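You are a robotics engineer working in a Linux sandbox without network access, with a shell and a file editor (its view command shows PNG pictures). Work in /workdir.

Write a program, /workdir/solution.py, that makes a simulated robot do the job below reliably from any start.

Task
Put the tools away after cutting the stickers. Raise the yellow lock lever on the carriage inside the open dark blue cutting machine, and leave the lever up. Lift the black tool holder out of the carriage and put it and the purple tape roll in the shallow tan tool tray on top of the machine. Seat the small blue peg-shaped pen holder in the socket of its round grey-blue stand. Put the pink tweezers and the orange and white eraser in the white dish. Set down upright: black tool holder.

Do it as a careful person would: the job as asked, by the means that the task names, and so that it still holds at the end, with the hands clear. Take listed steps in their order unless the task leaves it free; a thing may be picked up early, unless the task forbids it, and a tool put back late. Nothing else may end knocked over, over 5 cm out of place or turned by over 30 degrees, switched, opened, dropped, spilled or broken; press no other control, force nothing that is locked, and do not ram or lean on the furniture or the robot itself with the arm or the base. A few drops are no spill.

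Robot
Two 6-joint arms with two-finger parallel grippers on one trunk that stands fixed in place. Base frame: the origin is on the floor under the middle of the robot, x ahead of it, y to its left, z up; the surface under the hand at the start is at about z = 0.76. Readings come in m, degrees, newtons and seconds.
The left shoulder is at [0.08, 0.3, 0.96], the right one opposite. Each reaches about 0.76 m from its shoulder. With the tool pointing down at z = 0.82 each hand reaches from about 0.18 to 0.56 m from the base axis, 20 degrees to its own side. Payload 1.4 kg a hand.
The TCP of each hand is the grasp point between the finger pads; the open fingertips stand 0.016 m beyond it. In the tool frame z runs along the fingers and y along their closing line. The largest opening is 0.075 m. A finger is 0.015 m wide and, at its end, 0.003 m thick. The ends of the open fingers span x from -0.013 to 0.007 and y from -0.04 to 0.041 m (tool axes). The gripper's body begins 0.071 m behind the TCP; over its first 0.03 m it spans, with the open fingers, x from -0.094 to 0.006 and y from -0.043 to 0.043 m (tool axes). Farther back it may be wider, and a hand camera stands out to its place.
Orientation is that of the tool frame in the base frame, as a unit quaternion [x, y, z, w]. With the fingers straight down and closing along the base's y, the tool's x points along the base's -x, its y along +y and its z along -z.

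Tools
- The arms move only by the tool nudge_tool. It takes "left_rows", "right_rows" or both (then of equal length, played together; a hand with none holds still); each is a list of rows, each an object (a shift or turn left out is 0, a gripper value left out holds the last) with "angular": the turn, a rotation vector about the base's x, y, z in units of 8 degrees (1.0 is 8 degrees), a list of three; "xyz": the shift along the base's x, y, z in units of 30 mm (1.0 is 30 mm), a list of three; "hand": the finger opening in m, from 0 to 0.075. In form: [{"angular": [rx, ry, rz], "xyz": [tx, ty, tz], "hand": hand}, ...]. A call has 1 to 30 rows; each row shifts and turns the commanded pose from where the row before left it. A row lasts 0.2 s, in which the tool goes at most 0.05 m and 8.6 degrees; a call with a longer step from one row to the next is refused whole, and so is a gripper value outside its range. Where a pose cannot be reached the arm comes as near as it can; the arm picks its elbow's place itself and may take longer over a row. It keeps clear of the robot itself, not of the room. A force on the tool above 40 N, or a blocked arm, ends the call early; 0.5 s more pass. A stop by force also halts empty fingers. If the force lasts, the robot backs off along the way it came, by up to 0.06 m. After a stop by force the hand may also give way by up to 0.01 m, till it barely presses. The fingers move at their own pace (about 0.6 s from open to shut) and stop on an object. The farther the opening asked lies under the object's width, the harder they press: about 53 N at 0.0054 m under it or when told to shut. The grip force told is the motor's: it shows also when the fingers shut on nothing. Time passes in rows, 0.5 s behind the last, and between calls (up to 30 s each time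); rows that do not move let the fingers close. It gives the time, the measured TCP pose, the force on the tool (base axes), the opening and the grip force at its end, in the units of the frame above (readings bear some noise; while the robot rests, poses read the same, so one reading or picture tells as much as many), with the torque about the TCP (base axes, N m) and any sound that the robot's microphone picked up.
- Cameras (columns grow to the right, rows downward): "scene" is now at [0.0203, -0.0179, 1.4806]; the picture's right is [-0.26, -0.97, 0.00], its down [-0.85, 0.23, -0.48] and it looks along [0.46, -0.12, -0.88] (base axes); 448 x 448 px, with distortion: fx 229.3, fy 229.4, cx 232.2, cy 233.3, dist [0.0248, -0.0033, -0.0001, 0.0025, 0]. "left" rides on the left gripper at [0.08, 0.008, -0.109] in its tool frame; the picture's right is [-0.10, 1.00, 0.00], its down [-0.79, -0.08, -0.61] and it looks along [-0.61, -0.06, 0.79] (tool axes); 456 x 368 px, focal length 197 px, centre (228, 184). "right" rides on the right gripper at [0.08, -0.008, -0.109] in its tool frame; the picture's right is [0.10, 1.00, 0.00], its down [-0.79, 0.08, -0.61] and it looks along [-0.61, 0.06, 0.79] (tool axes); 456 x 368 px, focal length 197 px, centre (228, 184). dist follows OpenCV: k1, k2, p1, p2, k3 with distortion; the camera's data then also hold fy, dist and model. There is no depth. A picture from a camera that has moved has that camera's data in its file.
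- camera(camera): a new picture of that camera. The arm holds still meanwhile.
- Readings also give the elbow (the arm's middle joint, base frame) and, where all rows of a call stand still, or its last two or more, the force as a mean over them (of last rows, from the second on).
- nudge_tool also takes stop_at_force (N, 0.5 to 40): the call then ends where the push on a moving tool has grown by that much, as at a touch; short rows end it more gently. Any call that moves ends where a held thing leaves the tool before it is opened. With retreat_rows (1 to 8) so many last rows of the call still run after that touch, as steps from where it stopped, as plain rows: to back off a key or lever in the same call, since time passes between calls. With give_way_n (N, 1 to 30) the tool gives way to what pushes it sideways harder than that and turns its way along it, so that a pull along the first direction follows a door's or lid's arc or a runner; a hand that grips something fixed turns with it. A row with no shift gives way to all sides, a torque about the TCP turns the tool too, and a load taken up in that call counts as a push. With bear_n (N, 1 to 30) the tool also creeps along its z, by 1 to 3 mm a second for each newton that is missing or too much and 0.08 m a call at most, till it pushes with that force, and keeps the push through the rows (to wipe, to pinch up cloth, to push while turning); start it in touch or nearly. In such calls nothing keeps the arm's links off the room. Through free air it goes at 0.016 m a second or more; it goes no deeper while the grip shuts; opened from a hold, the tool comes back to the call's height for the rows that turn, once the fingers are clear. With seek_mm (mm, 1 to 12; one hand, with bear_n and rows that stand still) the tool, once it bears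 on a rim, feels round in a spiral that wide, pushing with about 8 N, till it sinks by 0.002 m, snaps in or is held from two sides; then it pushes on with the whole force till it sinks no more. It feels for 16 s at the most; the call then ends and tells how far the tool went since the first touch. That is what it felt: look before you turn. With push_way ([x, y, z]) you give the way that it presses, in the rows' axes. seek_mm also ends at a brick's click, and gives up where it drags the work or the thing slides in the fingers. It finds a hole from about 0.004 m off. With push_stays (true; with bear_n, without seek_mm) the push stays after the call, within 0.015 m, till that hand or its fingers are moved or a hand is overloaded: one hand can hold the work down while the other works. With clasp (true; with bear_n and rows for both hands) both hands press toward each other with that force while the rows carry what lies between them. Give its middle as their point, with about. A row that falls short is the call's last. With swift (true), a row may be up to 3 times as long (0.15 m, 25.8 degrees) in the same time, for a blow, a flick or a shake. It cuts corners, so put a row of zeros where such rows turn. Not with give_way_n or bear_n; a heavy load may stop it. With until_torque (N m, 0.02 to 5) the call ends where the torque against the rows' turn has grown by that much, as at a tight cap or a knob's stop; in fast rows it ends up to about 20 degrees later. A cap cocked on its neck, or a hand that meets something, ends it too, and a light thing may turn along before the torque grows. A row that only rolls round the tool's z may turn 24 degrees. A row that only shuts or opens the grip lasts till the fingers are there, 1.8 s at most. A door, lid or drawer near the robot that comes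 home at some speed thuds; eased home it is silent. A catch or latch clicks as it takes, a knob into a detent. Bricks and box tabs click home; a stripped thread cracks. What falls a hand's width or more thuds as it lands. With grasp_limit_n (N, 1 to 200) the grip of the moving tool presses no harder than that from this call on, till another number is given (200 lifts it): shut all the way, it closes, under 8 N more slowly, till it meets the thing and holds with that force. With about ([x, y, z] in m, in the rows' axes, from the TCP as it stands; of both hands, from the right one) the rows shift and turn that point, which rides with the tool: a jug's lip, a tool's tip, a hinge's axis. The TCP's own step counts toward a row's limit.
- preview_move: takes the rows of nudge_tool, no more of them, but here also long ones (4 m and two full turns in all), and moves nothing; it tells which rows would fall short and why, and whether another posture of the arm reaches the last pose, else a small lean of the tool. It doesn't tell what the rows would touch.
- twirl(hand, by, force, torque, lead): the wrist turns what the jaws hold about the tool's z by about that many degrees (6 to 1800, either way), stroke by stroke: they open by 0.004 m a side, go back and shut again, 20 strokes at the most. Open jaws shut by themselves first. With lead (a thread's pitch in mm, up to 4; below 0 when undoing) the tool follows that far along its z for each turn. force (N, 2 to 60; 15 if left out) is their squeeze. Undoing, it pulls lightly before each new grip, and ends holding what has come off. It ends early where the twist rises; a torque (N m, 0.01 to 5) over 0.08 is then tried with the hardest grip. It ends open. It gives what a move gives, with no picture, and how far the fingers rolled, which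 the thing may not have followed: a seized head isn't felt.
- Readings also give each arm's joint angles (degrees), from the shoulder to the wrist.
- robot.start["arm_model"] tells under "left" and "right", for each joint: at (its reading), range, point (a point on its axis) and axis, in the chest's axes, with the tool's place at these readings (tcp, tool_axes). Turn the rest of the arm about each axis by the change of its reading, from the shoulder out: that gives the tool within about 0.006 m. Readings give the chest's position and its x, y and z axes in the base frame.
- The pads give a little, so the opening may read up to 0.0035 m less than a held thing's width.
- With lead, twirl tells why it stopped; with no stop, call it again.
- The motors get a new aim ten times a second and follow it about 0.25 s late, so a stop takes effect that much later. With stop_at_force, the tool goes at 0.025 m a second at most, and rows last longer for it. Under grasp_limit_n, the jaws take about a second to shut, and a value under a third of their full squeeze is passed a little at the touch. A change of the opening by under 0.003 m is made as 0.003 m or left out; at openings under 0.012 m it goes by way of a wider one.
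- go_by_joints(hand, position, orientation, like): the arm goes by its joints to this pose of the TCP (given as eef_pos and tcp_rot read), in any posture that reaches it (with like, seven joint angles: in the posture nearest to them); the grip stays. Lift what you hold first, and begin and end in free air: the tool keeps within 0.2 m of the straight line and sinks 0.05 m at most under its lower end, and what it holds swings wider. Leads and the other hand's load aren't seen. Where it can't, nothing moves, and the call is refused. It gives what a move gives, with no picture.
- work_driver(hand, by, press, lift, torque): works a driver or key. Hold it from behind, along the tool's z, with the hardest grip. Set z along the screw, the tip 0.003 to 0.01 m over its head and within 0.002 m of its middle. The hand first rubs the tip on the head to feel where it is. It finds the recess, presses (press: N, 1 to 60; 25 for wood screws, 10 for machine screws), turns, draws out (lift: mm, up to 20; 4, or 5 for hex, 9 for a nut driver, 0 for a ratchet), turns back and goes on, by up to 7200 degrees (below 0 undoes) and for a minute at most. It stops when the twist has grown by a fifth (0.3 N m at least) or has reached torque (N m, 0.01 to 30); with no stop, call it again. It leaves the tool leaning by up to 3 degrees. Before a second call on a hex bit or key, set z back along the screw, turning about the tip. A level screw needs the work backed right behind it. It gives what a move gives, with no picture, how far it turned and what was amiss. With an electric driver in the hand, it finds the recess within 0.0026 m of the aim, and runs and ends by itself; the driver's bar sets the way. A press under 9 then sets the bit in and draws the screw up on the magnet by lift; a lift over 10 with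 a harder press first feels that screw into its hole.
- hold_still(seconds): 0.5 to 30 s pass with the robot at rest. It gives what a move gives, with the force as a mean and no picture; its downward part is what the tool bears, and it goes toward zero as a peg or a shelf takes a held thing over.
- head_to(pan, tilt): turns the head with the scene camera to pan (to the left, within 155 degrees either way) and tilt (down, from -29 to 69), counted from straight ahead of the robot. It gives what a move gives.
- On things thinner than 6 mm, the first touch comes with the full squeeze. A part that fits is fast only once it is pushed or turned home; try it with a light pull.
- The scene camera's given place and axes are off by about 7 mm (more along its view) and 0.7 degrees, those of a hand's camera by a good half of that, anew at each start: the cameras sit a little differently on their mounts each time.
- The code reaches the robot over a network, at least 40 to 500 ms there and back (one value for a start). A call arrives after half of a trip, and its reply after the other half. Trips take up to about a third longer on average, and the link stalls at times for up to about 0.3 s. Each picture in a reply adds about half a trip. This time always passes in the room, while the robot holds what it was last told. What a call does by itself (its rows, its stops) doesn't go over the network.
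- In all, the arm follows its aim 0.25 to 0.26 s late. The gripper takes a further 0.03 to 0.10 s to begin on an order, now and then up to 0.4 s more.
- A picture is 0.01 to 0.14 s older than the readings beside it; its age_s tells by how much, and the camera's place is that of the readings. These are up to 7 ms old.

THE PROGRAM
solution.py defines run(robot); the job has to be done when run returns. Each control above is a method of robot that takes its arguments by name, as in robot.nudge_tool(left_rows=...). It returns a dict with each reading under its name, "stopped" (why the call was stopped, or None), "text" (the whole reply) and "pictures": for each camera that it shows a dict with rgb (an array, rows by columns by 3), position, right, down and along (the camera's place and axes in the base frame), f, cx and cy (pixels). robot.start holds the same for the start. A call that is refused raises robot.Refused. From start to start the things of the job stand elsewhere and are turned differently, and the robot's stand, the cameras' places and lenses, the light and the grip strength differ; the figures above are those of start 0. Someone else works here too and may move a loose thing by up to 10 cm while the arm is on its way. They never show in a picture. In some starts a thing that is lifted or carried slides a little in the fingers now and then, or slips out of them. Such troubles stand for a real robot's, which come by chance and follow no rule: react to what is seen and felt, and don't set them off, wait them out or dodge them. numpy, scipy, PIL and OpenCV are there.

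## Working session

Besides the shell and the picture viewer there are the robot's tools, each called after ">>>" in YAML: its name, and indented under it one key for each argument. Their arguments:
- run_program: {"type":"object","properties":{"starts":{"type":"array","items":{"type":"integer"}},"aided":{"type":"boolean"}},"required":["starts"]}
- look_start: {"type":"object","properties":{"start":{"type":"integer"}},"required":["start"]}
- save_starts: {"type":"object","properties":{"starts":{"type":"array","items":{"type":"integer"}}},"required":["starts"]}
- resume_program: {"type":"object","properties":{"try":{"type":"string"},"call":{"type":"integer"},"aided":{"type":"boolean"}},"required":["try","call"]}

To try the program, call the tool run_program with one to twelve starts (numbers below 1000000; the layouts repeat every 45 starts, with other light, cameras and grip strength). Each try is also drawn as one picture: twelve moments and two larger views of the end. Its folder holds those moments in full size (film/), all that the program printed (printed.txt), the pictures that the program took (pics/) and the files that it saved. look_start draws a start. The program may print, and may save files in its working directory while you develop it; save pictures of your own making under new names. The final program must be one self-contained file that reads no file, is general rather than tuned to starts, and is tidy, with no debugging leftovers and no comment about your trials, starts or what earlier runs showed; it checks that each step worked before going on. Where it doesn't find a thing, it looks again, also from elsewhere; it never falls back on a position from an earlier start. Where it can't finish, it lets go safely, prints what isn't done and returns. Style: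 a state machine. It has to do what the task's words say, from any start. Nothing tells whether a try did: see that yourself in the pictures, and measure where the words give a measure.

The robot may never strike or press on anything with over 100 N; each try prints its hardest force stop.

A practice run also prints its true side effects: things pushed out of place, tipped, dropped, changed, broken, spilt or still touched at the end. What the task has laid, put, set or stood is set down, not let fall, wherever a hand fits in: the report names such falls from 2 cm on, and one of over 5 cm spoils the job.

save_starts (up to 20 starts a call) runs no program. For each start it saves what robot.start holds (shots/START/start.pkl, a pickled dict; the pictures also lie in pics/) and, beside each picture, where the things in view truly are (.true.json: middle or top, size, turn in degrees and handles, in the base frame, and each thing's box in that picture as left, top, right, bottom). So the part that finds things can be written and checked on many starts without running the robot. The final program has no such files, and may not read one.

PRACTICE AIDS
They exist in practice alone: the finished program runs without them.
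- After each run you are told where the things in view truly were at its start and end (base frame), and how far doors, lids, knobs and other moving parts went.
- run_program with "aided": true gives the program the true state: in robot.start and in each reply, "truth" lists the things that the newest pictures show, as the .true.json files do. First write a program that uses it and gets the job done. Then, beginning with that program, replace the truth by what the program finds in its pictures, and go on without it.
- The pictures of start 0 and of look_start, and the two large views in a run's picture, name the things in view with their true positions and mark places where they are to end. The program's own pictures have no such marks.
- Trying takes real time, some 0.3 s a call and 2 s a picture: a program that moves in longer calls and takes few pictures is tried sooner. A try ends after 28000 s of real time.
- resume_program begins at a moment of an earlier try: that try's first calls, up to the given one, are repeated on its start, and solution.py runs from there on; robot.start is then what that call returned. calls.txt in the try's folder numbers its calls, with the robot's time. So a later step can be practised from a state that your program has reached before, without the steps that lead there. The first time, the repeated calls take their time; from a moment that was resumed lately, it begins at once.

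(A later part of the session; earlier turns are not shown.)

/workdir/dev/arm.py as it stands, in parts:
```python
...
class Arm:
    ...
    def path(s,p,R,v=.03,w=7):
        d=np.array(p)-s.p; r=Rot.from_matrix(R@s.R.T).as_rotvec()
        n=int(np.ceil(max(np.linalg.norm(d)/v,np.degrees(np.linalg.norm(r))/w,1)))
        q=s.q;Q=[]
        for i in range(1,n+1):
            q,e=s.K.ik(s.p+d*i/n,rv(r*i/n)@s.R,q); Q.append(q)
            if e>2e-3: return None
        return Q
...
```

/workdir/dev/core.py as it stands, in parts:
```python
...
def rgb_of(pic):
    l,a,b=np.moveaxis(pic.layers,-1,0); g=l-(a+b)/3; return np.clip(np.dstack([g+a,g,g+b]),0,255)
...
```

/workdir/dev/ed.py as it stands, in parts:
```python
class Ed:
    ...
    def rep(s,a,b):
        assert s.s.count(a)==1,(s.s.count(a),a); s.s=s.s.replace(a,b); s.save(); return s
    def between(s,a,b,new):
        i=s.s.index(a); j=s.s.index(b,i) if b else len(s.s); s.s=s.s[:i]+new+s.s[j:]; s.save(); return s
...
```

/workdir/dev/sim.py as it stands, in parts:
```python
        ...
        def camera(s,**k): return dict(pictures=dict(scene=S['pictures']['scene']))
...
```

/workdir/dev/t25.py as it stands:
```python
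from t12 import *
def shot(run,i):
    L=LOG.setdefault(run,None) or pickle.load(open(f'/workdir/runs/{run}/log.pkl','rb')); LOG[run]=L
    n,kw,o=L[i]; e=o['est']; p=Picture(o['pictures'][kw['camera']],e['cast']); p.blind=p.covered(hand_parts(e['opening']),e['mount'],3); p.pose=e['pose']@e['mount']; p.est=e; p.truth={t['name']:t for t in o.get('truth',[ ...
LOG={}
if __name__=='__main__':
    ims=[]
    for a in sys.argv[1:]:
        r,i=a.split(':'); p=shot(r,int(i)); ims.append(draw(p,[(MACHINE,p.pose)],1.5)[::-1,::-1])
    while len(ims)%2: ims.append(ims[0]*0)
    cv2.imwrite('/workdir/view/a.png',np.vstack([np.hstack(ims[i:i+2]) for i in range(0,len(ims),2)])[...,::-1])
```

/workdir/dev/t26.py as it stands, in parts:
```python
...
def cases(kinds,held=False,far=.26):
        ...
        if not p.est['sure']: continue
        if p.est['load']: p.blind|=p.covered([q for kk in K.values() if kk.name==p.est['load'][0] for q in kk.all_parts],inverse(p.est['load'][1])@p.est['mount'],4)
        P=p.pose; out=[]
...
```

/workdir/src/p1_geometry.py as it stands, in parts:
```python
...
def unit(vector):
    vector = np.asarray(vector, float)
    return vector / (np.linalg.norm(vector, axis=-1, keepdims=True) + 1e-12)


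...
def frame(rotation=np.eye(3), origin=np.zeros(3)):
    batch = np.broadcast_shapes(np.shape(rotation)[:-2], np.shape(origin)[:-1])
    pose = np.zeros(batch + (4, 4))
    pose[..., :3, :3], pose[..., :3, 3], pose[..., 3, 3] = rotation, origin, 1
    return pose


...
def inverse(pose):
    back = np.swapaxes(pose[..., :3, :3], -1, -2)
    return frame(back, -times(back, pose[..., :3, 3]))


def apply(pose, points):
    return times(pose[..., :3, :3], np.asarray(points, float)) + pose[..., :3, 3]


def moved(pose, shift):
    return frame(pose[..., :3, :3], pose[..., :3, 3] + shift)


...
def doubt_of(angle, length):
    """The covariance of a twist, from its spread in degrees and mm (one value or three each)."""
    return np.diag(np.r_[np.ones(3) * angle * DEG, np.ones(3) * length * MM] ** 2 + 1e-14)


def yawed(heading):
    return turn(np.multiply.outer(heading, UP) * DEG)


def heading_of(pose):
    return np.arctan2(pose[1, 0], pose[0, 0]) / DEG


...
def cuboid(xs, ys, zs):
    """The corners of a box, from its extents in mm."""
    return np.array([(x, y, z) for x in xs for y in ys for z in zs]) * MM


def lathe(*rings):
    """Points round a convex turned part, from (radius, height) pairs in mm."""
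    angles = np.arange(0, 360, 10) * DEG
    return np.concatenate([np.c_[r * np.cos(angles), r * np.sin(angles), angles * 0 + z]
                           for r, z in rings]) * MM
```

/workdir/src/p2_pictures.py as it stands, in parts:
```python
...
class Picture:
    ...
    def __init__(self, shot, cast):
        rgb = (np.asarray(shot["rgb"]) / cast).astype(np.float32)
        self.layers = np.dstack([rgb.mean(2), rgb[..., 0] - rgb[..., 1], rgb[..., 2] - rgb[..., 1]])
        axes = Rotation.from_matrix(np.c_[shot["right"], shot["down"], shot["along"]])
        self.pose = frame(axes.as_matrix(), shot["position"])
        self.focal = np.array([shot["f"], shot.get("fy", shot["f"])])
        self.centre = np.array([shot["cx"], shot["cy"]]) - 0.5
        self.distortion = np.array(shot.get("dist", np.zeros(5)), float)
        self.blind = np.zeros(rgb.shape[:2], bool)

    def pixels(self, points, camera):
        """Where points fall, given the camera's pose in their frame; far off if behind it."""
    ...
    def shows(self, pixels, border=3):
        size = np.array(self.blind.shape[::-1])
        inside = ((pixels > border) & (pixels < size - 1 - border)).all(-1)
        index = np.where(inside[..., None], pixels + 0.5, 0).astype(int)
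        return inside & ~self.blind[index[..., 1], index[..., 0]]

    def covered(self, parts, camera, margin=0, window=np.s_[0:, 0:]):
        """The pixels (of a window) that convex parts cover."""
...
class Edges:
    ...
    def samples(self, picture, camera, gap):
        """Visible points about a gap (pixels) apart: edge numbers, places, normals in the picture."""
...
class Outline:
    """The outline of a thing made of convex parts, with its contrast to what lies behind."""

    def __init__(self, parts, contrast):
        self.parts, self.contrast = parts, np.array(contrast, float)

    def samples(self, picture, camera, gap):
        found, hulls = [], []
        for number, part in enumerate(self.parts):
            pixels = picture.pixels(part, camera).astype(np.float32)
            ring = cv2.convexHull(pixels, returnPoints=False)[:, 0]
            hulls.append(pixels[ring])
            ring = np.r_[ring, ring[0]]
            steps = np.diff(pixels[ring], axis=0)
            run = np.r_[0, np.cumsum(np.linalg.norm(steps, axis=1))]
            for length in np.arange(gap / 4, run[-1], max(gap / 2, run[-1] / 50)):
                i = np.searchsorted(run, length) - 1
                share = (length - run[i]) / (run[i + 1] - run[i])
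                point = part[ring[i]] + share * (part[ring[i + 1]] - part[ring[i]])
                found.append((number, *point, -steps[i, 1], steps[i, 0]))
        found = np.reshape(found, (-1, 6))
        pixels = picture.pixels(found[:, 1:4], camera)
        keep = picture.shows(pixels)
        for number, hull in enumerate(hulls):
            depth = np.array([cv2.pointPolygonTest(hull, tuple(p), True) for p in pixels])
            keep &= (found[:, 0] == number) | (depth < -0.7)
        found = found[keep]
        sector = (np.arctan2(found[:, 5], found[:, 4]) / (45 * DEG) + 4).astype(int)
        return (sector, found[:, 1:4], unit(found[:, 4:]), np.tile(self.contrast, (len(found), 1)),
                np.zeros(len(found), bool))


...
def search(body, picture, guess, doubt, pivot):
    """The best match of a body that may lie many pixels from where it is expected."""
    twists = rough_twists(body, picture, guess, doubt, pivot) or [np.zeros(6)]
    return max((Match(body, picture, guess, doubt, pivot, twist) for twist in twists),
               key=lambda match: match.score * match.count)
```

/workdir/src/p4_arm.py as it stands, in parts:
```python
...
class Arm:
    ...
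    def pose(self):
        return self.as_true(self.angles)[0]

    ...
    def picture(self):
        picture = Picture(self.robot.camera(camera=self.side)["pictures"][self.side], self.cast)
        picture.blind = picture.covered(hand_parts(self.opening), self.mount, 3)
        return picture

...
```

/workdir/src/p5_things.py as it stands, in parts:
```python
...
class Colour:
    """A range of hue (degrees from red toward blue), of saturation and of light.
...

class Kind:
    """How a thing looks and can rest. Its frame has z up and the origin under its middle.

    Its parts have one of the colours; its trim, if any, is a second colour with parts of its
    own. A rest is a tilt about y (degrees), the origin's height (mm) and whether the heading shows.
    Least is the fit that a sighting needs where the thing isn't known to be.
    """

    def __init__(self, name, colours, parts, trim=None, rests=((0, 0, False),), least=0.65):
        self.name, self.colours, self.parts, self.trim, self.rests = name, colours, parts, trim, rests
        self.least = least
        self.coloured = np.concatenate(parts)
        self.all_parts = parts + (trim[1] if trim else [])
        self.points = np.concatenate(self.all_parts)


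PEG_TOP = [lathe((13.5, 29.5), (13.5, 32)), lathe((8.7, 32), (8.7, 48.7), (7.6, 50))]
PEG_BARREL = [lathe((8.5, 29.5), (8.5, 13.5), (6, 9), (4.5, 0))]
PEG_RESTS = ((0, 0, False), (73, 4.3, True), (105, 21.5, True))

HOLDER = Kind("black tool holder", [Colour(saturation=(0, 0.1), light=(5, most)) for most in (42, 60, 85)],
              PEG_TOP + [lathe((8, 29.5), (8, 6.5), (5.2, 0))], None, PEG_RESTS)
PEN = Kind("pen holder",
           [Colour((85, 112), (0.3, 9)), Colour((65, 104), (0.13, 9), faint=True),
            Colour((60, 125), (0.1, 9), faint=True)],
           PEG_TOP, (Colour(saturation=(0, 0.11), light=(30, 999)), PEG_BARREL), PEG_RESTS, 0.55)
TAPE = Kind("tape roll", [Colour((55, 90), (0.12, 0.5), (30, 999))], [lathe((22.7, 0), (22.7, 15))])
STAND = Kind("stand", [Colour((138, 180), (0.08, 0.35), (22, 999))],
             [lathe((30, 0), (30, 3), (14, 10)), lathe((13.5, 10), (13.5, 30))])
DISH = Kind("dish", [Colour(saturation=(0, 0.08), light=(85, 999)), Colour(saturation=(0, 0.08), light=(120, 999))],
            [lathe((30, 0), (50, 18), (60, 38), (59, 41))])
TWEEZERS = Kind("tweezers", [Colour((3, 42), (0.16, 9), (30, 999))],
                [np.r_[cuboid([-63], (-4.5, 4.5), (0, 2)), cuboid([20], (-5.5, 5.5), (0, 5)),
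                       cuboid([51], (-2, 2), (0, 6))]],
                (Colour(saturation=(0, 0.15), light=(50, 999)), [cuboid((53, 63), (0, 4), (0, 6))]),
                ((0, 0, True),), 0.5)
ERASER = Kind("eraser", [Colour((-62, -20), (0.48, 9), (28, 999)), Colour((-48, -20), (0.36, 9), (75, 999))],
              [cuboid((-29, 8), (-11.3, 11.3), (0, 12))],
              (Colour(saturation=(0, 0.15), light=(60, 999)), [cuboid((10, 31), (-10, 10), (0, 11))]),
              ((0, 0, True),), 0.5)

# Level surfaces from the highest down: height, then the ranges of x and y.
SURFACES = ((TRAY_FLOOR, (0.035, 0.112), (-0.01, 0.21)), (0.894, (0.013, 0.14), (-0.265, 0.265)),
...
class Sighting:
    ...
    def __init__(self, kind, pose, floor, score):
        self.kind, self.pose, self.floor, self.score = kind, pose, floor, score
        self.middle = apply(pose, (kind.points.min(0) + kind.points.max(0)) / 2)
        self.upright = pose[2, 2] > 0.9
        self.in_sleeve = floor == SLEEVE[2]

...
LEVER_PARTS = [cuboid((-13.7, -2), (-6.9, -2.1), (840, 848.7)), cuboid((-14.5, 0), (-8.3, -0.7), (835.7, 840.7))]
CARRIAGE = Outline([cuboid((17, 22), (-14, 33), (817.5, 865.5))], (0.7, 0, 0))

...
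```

View /workdir/view/a.png

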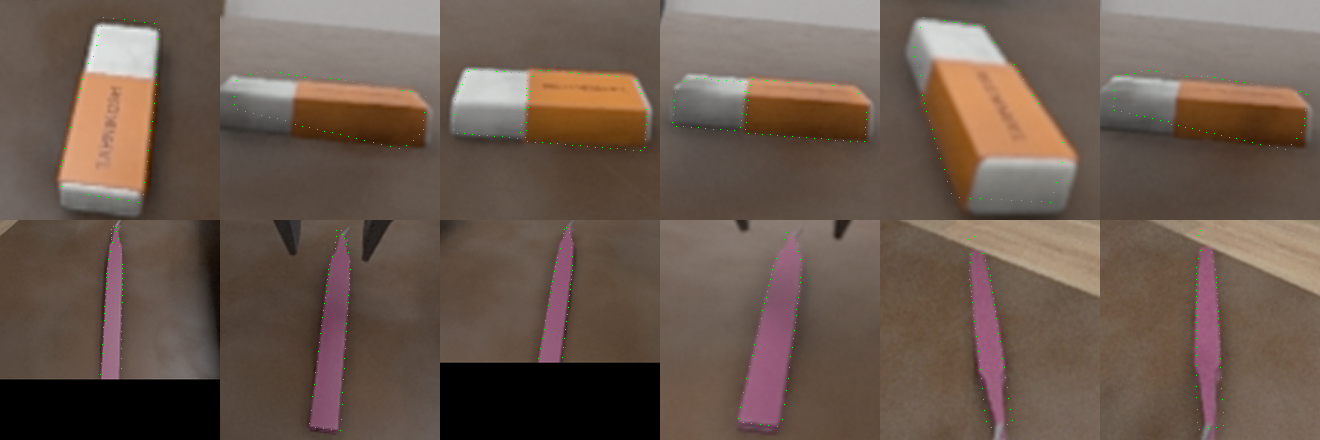

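```bash
cd /workdir/dev && cat ed.py && python - <<'E'
from ed import Ed
e=Ed(2)
e.rep('''    """The outline of a thing made of convex parts, with its contrast to what lies behind."""

    def __init__(self, parts, contrast):
        self.parts, self.contrast = parts, np.array(contrast, float)
''','''    """The outline of a thing made of convex parts, each with its contrast to what lies behind."""

    def __init__(self, parts, contrasts):
        self.parts, self.contrasts = parts, np.array(contrasts, float)
''')
e.rep('''        return (sector, found[:, 1:4], unit(found[:, 4:]), np.tile(self.contrast, (len(found), 1)),
                np.zeros(len(found), bool))''','''        return (sector, found[:, 1:4], unit(found[:, 4:]), self.contrasts[found[:, 0].astype(int)],
                np.zeros(len(found), bool))''')
e.rep('''        self.blind = np.zeros(rgb.shape[:2], bool)
''','''        self.blind = np.zeros(rgb.shape[:2], bool)
        self.sure = True
''')
e=Ed(5)
e.between('class Kind:','# Level surfaces','''class Kind:
    """How a thing looks and can rest. Its frame has z up and the origin under its middle.

    Its parts have one of the colours; its trim, if any, is a second colour with parts of its own.
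    The contrasts are those of the parts, and maybe of the trim, to what lies behind. A rest is a
    tilt about y (degrees), the origin's height (mm) and whether the heading shows. Least is the
    fit that a sighting needs where the thing isn't known to be.
    """

    def __init__(self, name, colours, parts, contrasts, trim=None, rests=((0, 0, False),), least=0.65):
        self.name, self.colours, self.contrasts, self.trim = name, colours, contrasts, trim
        self.rests, self.least = rests, least
        self.coloured = np.concatenate(parts)
        self.parts = parts + (trim[1] if trim else [])
        self.points = np.concatenate(self.parts)
        self.middle = (self.points.min(0) + self.points.max(0)) / 2

    def match(self, pose, picture, camera, doubt):
        """The pose refined until the thing's outline lies on the picture's, and the share of it found."""
        middle = apply(pose, self.middle)
        outline = Outline([apply(pose, part) for part in self.parts[:len(self.contrasts)]], self.contrasts)
        match = search(outline, picture, camera, doubt, middle, BLEEDING)
        return camera @ inverse(match.camera) @ pose, match.score * (match.count >= 14)


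BLEEDING = 0.6
PEG_TOP = [lathe((13.5, 29.5), (13.5, 32)), lathe((8.7, 32), (8.7, 48.7), (7.6, 50))]
PEG_BARREL = [lathe((8.5, 29.5), (8.5, 13.5), (6, 9), (4.5, 0))]
PEG_RESTS = ((0, 0, False), (73, 4.3, True), (105, 21.5, True))

HOLDER = Kind("black tool holder", [Colour(saturation=(0, 0.1), light=(5, most)) for most in (42, 60, 85)],
              PEG_TOP + [lathe((8, 29.5), (8, 6.5), (5.2, 0))], [(-0.4, 0, 0)] * 3, None, PEG_RESTS)
PEN = Kind("pen holder",
           [Colour((85, 112), (0.3, 9)), Colour((65, 104), (0.13, 9), faint=True),
            Colour((60, 125), (0.1, 9), faint=True)],
           PEG_TOP, [(0, 0, 0.35)] * 2, (Colour(saturation=(0, 0.11), light=(30, 999)), PEG_BARREL),
           PEG_RESTS, 0.55)
TAPE = Kind("tape roll", [Colour((55, 90), (0.12, 0.5), (30, 999))], [lathe((23, 0), (23, 15))], [(0, 0, 0.25)])
STAND = Kind("stand", [Colour((138, 180), (0.08, 0.35), (22, 999))],
             [lathe((30, 0), (30, 3), (14, 10)), lathe((13.5, 10), (13.5, 30))], [(0, -0.15, 0.15)] * 2)
DISH = Kind("dish", [Colour(saturation=(0, 0.08), light=(least, 999)) for least in (85, 120)],
            [lathe((30, 0), (50, 18), (60, 38), (59, 41))], [(0.6, 0, 0)])
TWEEZERS = Kind("tweezers", [Colour((3, 42), (0.16, 9), (30, 999))],
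                [np.r_[cuboid([-63], (-4.5, 4.5), (0, 2)), cuboid([20], (-5.5, 5.5), (0, 5))],
                 np.r_[cuboid([20], (-3.5, 3.5), (0, 5)), cuboid([51], (-1.5, 1.5), (0, 6))]],
                [(0, 0.25, 0.22)] * 2,
                (Colour(saturation=(0, 0.15), light=(50, 999)), [cuboid((53, 63), (0, 4), (0, 6))]),
                ((0, 0, True),), 0.5)
ERASER = Kind("eraser", [Colour((-62, -20), (0.48, 9), (28, 999)), Colour((-48, -20), (0.36, 9), (75, 999))],
              [cuboid((-29, 8), (-11.3, 11.3), (0, 12))], [(0, 0.23, -0.16), (0.3, -0.05, 0)],
              (Colour(saturation=(0, 0.15), light=(60, 999)), [cuboid((-31, 31), (-10.3, 10.3), (0.5, 11.5))]),
              ((0, 0, True),), 0.5)

''')
e.rep('''        self.middle = apply(pose, (kind.points.min(0) + kind.points.max(0)) / 2)
''','''        self.middle = apply(pose, kind.middle)
''')
e.rep('''CARRIAGE = Outline([cuboid((17, 22), (-14, 33), (817.5, 865.5))], (0.7, 0, 0))''','''CARRIAGE = Outline([cuboid((17, 22), (-14, 33), (817.5, 865.5))], [(0.7, 0, 0)])''')
E
sed -i 's/\.all_parts/.parts/g' ../src/*.py t2[56].py; python - <<'E'
import sys; sys.path.insert(0,'/workdir/dev')
from ed import Ed
e=Ed(5)
e.rep("search(outline, picture, camera, doubt, middle, BLEEDING)","search(outline, picture, camera, doubt, middle)")
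e.rep("BLEEDING = 0.6\n","")
e.rep("self.parts[:len(self.contrasts)]], self.contrasts)","self.parts[:len(self.contrasts)]], self.contrasts)")
e=Ed(2)
e.rep('''        sector = (np.arctan2(found[:, 5], found[:, 4]) / (45 * DEG) + 4).astype(int)
        return (sector, found[:, 1:4], unit(found[:, 4:]), self.contrasts[found[:, 0].astype(int)],
                np.zeros(len(found), bool))''','''        contrasts, points, inward = self.contrasts[found[:, 0].astype(int)], found[:, 1:4], unit(found[:, 4:])
        sector = (np.arctan2(*inward.T) / (45 * DEG) + 4).astype(int)
        # A colour bleeds beyond its outline by about half a pixel.
        bleeding = 0.55 * (contrasts[:, 0] == 0) * apply(inverse(camera), points)[:, 2] / picture.focal[0]
        points = points - bleeding[:, None] * inward @ camera[:3, :2].T
        return sector, points, inward, contrasts, np.zeros(len(found), bool)''')
E
cat > t27.py <<'E'
from t26 import *
def blind(p):
    if p.est['load']: p.blind|=p.covered([q for kk in K.values() if kk.name==p.est['load'][0] for q in kk.parts],inverse(p.est['load'][1])@p.est['mount'],4)
rng=np.random.default_rng(0)
for k in (TAPE,PEN,ERASER,TWEEZERS,STAND,DISH):
    out=[];t0=time.time()
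    for r,i,k,p,c,t in cases([k],far=.3):
        if t['tilt']>10 or (k in(PEN,ERASER,TWEEZERS) and c[2]>.786-.015*(k is not PEN)): continue
        blind(p); hd=heading_of(p.B)+t['yaw']; P0=frame(yawed(hd),[*c[:2],.76]); P=moved(P0@frame(yawed(rng.normal()*2)),np.r_[rng.normal(size=2)*.004,0])
        Q,sc=k.match(P,p,p.pose,doubt_of((0,0,3*k.rests[0][2]),(6,6,5))); al=unit((c-p.pose[:3,3])*[1,1,0]); d=(Q-P0)[:3,3]*1e3
        out.append((p.est['sure'],sc,d@al,np.cross(al,d)[2],d[2],(heading_of(Q)-hd+180)%360-180 if k.rests[0][2] else 0,np.linalg.norm(c-p.pose[:3,3])*1e3))
        if not p.est['sure'] and k in(TAPE,) or sc<.7 and 0: print('   ',r,i,np.round(out[-1][1:],1))
    o=np.array(out); print(k.name,len(o),'%.2fs'%((time.time()-t0)/len(o)),'scores',np.sort(o[:,1]).round(1))
    for sure in(1,0):
        g=o[(o[:,0]==sure)&(o[:,1]>.7)]
        if len(g): print('  sure',sure,len(g),'along,side,z,hd mean',g[:,2:6].mean(0),'sd',g[:,2:6].std(0))
E
python t27.py
```

```text
class Ed:
    def __init__(s,n):
        import glob; s.p=glob.glob(f'/workdir/src/p{n}_*.py')[0] if isinstance(n,int) else n; s.s=open(s.p).read()
    def rep(s,a,b):
        assert s.s.count(a)==1,(s.s.count(a),a); s.s=s.s.replace(a,b); s.save(); return s
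    def between(s,a,b,new):
        i=s.s.index(a); j=s.s.index(b,i) if b else len(s.s); s.s=s.s[:i]+new+s.s[j:]; s.save(); return s
    def save(s): open(s.p,'w').write(s.s)
    start12 188 [  1.   -2.5   4.5   1.3   0.  168.9]
    start12 206 [  1.    1.5   3.2   0.4   0.  172.4]
    start12 208 [  0.9   2.1   5.5   0.2   0.  151.2]
    start12 226 [  1.    1.1   3.1   0.2   0.  170.9]
    start12 228 [  1.    1.8   3.2  -0.1   0.  149.9]
    start12 244 [  1.   -6.5  -0.6   2.6   0.  166.1]
    start12 246 [  0.9  -6.1  -0.4   2.8   0.  153.3]
    start12 269 [  1.   -0.5   1.2   0.5   0.  159.9]
    start12 303 [  1.   -0.6  -0.2  -1.    0.  153.6]
    start2 70 [  1.   -1.3   0.2  -0.1   0.  168.8]
    start2 72 [  1.   -0.1  -0.5  -0.5   0.  148. ]
    start25 91 [  1.   -3.4   4.    5.7   0.  186.2]
    start25 93 [  1.   -2.6   3.7   5.7   0.  158.8]
    start4 69 [  1.   -1.1   0.2  -0.9   0.  176. ]
    start4 71 [  1.   -0.9  -0.1  -1.3   0.  158.3]
tape roll 27 0.11s scores [0.9 0.9 0.9 0.9 0.9 0.9 1.  1.  1.  1.  1.  1.  1.  1.  1.  1.  1.  1.  1.  1.  1.  1.  1.  1.  1.  1.  1. ]
  sure 1 12 along,side,z,hd mean [ 0.01  1.01 -0.09  0.  ] sd [1.14 1.09 0.97 0.  ]
  sure 0 15 along,side,z,hd mean [-1.28  1.8   1.02  0.  ] sd [2.52 2.06 2.16 0.  ]
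pen holder 22 0.10s scores [1. 1. 1. 1. 1. 1. 1. 1. 1. 1. 1. 1. 1. 1. 1. 1. 1. 1. 1. 1. 1. 1.]
  sure 1 18 along,side,z,hd mean [ 2.43 -0.   -2.48  0.  ] sd [1.67 0.54 1.74 0.  ]
  sure 0 4 along,side,z,hd mean [-0.66  0.03  1.72  0.  ] sd [1.5  1.29 2.34 0.  ]
eraser 26 0.12s scores [0.7 0.8 0.8 0.8 0.9 0.9 0.9 0.9 0.9 0.9 0.9 0.9 0.9 0.9 0.9 0.9 0.9 0.9 1.  1.  1.  1.  1.  1.  1.  1. ]
  sure 1 6 along,side,z,hd mean [ 3.44  0.21 -3.24 -0.  ] sd [1.82 0.25 1.19 0.25]
  sure 0 20 along,side,z,hd mean [ 4.6  -2.48 -0.54  0.1 ] sd [3.47 1.72 1.87 0.97]
tweezers 13 0.12s scores [0.  0.6 0.7 0.8 0.8 0.9 0.9 0.9 0.9 0.9 0.9 0.9 1. ]
  sure 1 7 along,side,z,hd mean [ 9.2   0.17 -5.45  0.29] sd [1.71 0.74 2.36 0.65]
  sure 0 4 along,side,z,hd mean [ 6.71 -3.39 -3.43  0.45] sd [4.01 1.24 2.73 0.56]
stand 20 0.13s scores [0.8 0.8 0.8 0.9 0.9 0.9 0.9 0.9 0.9 1.  1.  1.  1.  1.  1.  1.  1.  1.  1.  1. ]
  sure 1 19 along,side,z,hd mean [ 3.45 -0.15 -1.27  0.  ] sd [3.17 0.62 1.35 0.  ]
  sure 0 1 along,side,z,hd mean [-0.08  1.38 -1.14  0.  ] sd [0. 0. 0. 0.]
dish 36 0.12s scores [0.  0.  0.  0.  0.5 0.5 0.6 0.6 0.6 0.7 0.7 0.7 0.7 0.7 0.7 0.7 0.7 0.7 0.8 0.8 0.8 0.8 0.8 0.8 0.8 0.8 0.8 0.8 0.9 0.9 0.9 0.9 0.9 1.  1.  1. ]
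  sure 1 14 along,side,z,hd mean [-1.3   0.4   1.99  0.  ] sd [1.63 0.32 0.94 0.  ]
  sure 0 8 along,side,z,hd mean [ 7.98 -4.17  0.05  0.  ] sd [5.39 1.6  0.5  0.  ]
```

```bash
cd /workdir/dev && python - <<'E'
from ed import Ed
e=Ed(2)
e.rep("by about half a pixel","by a third of a pixel").rep("bleeding = 0.55","bleeding = 0.3")
e=Ed(5)
e.rep("lathe((23, 0), (23, 15))","lathe((23.2, 0), (23.2, 15))")
e.rep("cuboid((-29, 8), (-11.3, 11.3), (0, 12))","cuboid((-29, 8), (-11.1, 11.1), (0, 12))")
e.rep("(-10.3, 10.3), (0.5, 11.5)","(-10.3, 10.3), (0.8, 11.2)")
e.rep("cuboid([-63], (-4.5, 4.5), (0, 2)), cuboid([20], (-5.5, 5.5), (0, 5))","cuboid([-63], (-4.3, 4.3), (0, 2)), cuboid([20], (-5.1, 5.1), (0, 5))")
e.rep("(60, 38), (59, 41))]","(60.6, 38), (59.6, 41))]")
E
cat >> t27.py <<'E'
print('HELD')
for k in (HOLDER,TAPE,PEN,ERASER,TWEEZERS):
    for r,i,k,p,c,t in cases([k],held=True):
        e=p.est; P=e['load'][1]; Q,sc=k.match(P,p,e['mount'],doubt_of((1,6,1),(6,1,6)))
        f=lambda X:(apply(X,k.middle)-apply(inverse(e['pose']),c))*1e3; tl=lambda X:np.degrees(np.arccos(min(1,(e['pose']@X)[2,2])))
        print(k.name[:6],r,i,int(e['sure']),'%.2f'%sc,f(P).round(1),'>',f(Q).round(1),'tilt true %d est %.0f > %.0f'%(t['tilt'],tl(P),tl(Q)))
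E
python t27.py | grep -v "^    \|scores"
```

```text
  sure 1 12 along,side,z,hd mean [-0.76  1.01  0.81  0.  ] sd [1.02 1.08 0.93 0.  ]
  sure 0 15 along,side,z,hd mean [-1.53  1.79  1.17  0.  ] sd [2.48 2.06 2.17 0.  ]
  sure 1 18 along,side,z,hd mean [ 0.16 -0.    0.02  0.  ] sd [1.22 0.53 1.14 0.  ]
  sure 0 4 along,side,z,hd mean [-2.99 -0.01  2.93  0.  ] sd [2.06 1.24 2.07 0.  ]
  sure 1 6 along,side,z,hd mean [ 2.23  0.23 -1.94  0.16] sd [1.64 0.23 1.12 0.33]
  sure 0 20 along,side,z,hd mean [ 3.05 -2.47  0.34  0.03] sd [2.6  1.79 0.6  0.65]
  sure 1 8 along,side,z,hd mean [ 2.86  0.16 -0.34  0.31] sd [2.36 0.86 1.71 0.56]
  sure 0 4 along,side,z,hd mean [ 1.86 -3.28  0.37  0.47] sd [1.27 1.11 0.57 0.48]
  sure 1 19 along,side,z,hd mean [ 1.63 -0.18  0.37  0.  ] sd [2.26 0.64 1.13 0.  ]
  sure 0 1 along,side,z,hd mean [-0.87  1.34 -0.95  0.  ] sd [0. 0. 0. 0.]
  sure 1 15 along,side,z,hd mean [0.47 0.41 0.24 0.  ] sd [1.75 0.32 0.95 0.  ]
  sure 0 8 along,side,z,hd mean [10.19 -4.16 -0.49  0.  ] sd [2.92 1.72 1.27 0.  ]
HELD
black  start12 108 1 0.35 [-0.4 -0.3 -2.9] > [ 11.7  -3.4 -16.2] tilt true 1 est 0 > 7
black  start12 110 1 0.65 [-0.1  0.4 -3.2] > [  3.3   0.8 -12.4] tilt true 2 est 1 > 6
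black  start2 48 0 0.54 [1.7 1.6 0.5] > [ 9.1  3.3 -9.1] tilt true 0 est 0 > 4
black  start2 50 1 0.71 [ 1.   0.8 -0.3] > [-0.5  0.6  2.2] tilt true 0 est 1 > 5
black  start25 58 1 0.76 [ 2.  -0.3  1.6] > [-1.5 -0.8  5.2] tilt true 1 est 0 > 4
black  start25 60 1 0.81 [ 1.1 -0.7  1.3] > [-2.6 -1.2  5.2] tilt true 1 est 0 > 3
black  start4 49 1 1.00 [0.3 0.7 0.6] > [-1.2  0.6  2.2] tilt true 0 est 0 > 7
black  start4 51 1 0.94 [0.8 0.6 0.8] > [-0.6  0.6  2.4] tilt true 1 est 0 > 7
tape r start12 281 1 1.00 [-2.4 -1.2  1.6] > [-0.7 -1.4  0.2] tilt true 1 est 0 > 1
tape r start12 315 1 0.56 [-2.1 -5.6  4.2] > [-6.3 -4.  14. ] tilt true 25 est 26 > 24
tape r start2 82 1 0.62 [-1.3 -0.2  3. ] > [-4.8 -1.5 13.2] tilt true 11 est 11 > 4
tape r start25 101 1 0.64 [-12.3   1.3   8.8] > [-2.7  2.9 21.4] tilt true 6 est 6 > 12
tape r start4 83 1 0.00 [ 2.3  0.3 -0.7] > [-1.1  0.1  1.2] tilt true 10 est 11 > 10
pen ho start12 357 1 0.00 [ 1.1  0.  -0.2] > [ 1.2 -0.  -0.4] tilt true 0 est 0 > 1
pen ho start12 359 1 0.00 [ 1.1 -0.8 -0.4] > [ 1.1 -0.9  1. ] tilt true 0 est 0 > 1
pen ho start2 152 1 0.78 [0.5 1.5 2.3] > [0.9 1.1 0.7] tilt true 1 est 1 > 3
pen ho start2 155 1 0.70 [0.7 1.  0.5] > [ 0.2  0.8 -1.7] tilt true 1 est 1 > 6
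pen ho start25 174 1 0.00 [ 3.6  0.3 -2.1] > [-3.9  0.5 15.2] tilt true 7 est 1 > 21
pen ho start25 176 1 0.00 [ 3.5  0.5 -2.5] > [-3.8  0.5 15. ] tilt true 9 est 0 > 22
pen ho start4 113 1 0.00 [ 2.3 -0.6 -0.5] > [ 1.9 -0.8 -0.2] tilt true 4 est 0 > 0
pen ho start4 115 1 0.00 [ 1.9 -0.5 -0.3] > [-2.7 -1.8 22. ] tilt true 4 est 0 > 28
eraser start12 433 1 0.00 [-2.1 -0.3  1. ] > [-1.8 -0.2  2.5] tilt true 12 est 11 > 11
eraser start12 435 1 0.00 [-2.3  0.9  1.6] > [0.2 0.7 0.1] tilt true 12 est 11 > 11
eraser start2 335 0 0.65 [-13.1  -1.6   1.1] > [-1.6 -2.3  1.3] tilt true 11 est 11 > 8
eraser start25 251 0 0.71 [0.2 0.1 3.8] > [-0.  -0.2  4. ] tilt true 11 est 11 > 12
eraser start4 190 1 0.00 [-5.9  2.1  2.9] > [22.4  0.2 -5.6] tilt true 13 est 22 > 22
tweeze start12 399 1 0.86 [ 2.8  0.5 -6.6] > [-7.9  1.3  7.5] tilt true 16 est 16 > 10
tweeze start12 401 1 0.89 [ 2.7  1.3 -5.9] > [-7.1  2.   6.1] tilt true 16 est 16 > 11
tweeze start2 192 0 0.00 [ 4.7 -5.3 -9.1] > [-6.6 -4.9  7.3] tilt true 24 est 24 > 26
tweeze start25 216 1 0.00 [-16.    1.1   7.2] > [-11.3   0.7   3.7] tilt true 18 est 17 > 18
tweeze start4 157 1 0.95 [-0.4  0.1 -1.2] > [-8.4  1.   8.3] tilt true 17 est 17 > 13
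```

```bash
cd /workdir/dev && cat > t28.py <<'E'
from t26 import *
ims=[]
for a in sys.argv[1:]:
    r,i=a.split(':'); p=shot(r,int(i)); e=p.est; k=[kk for kk in K.values() if kk.name==e['load'][0]][0]; cam=inverse(e['load'][1])@e['mount']
    m=p.pixels(np.array([[0,0,.005]]),e['mount'])[0]; sc=2.4; A=(255*(rgb_of(p)/255.)**.7).astype('uint8'); A[p.blind]=A[p.blind]*.75
    A=cv2.warpAffine(A,np.float32([[sc,0,150-m[0]*sc],[0,sc,170-m[1]*sc]]),(300,280),flags=cv2.INTER_CUBIC)
    _,P,n,cc,th=Outline(k.parts,[(1,0,0)]*4).samples(p,cam,7)
    for u in p.pixels(P,cam): cv2.circle(A,tuple(((u-m)*sc+[150,170]).astype(int)),1,(0,255,0),-1)
    ims.append(A[::-1,::-1])
while len(ims)%4: ims.append(ims[0]*0)
cv2.imwrite('/workdir/view/a.png',np.vstack([np.hstack(ims[i:i+4]) for i in range(0,len(ims),4)])[...,::-1])
E
python t28.py 015_start25:101 015_start2:82 015_start25:174 015_start4:115 015_start4:190 015_start12:108 015_start4:49 015_start12:399
```

```text
(no output)
```

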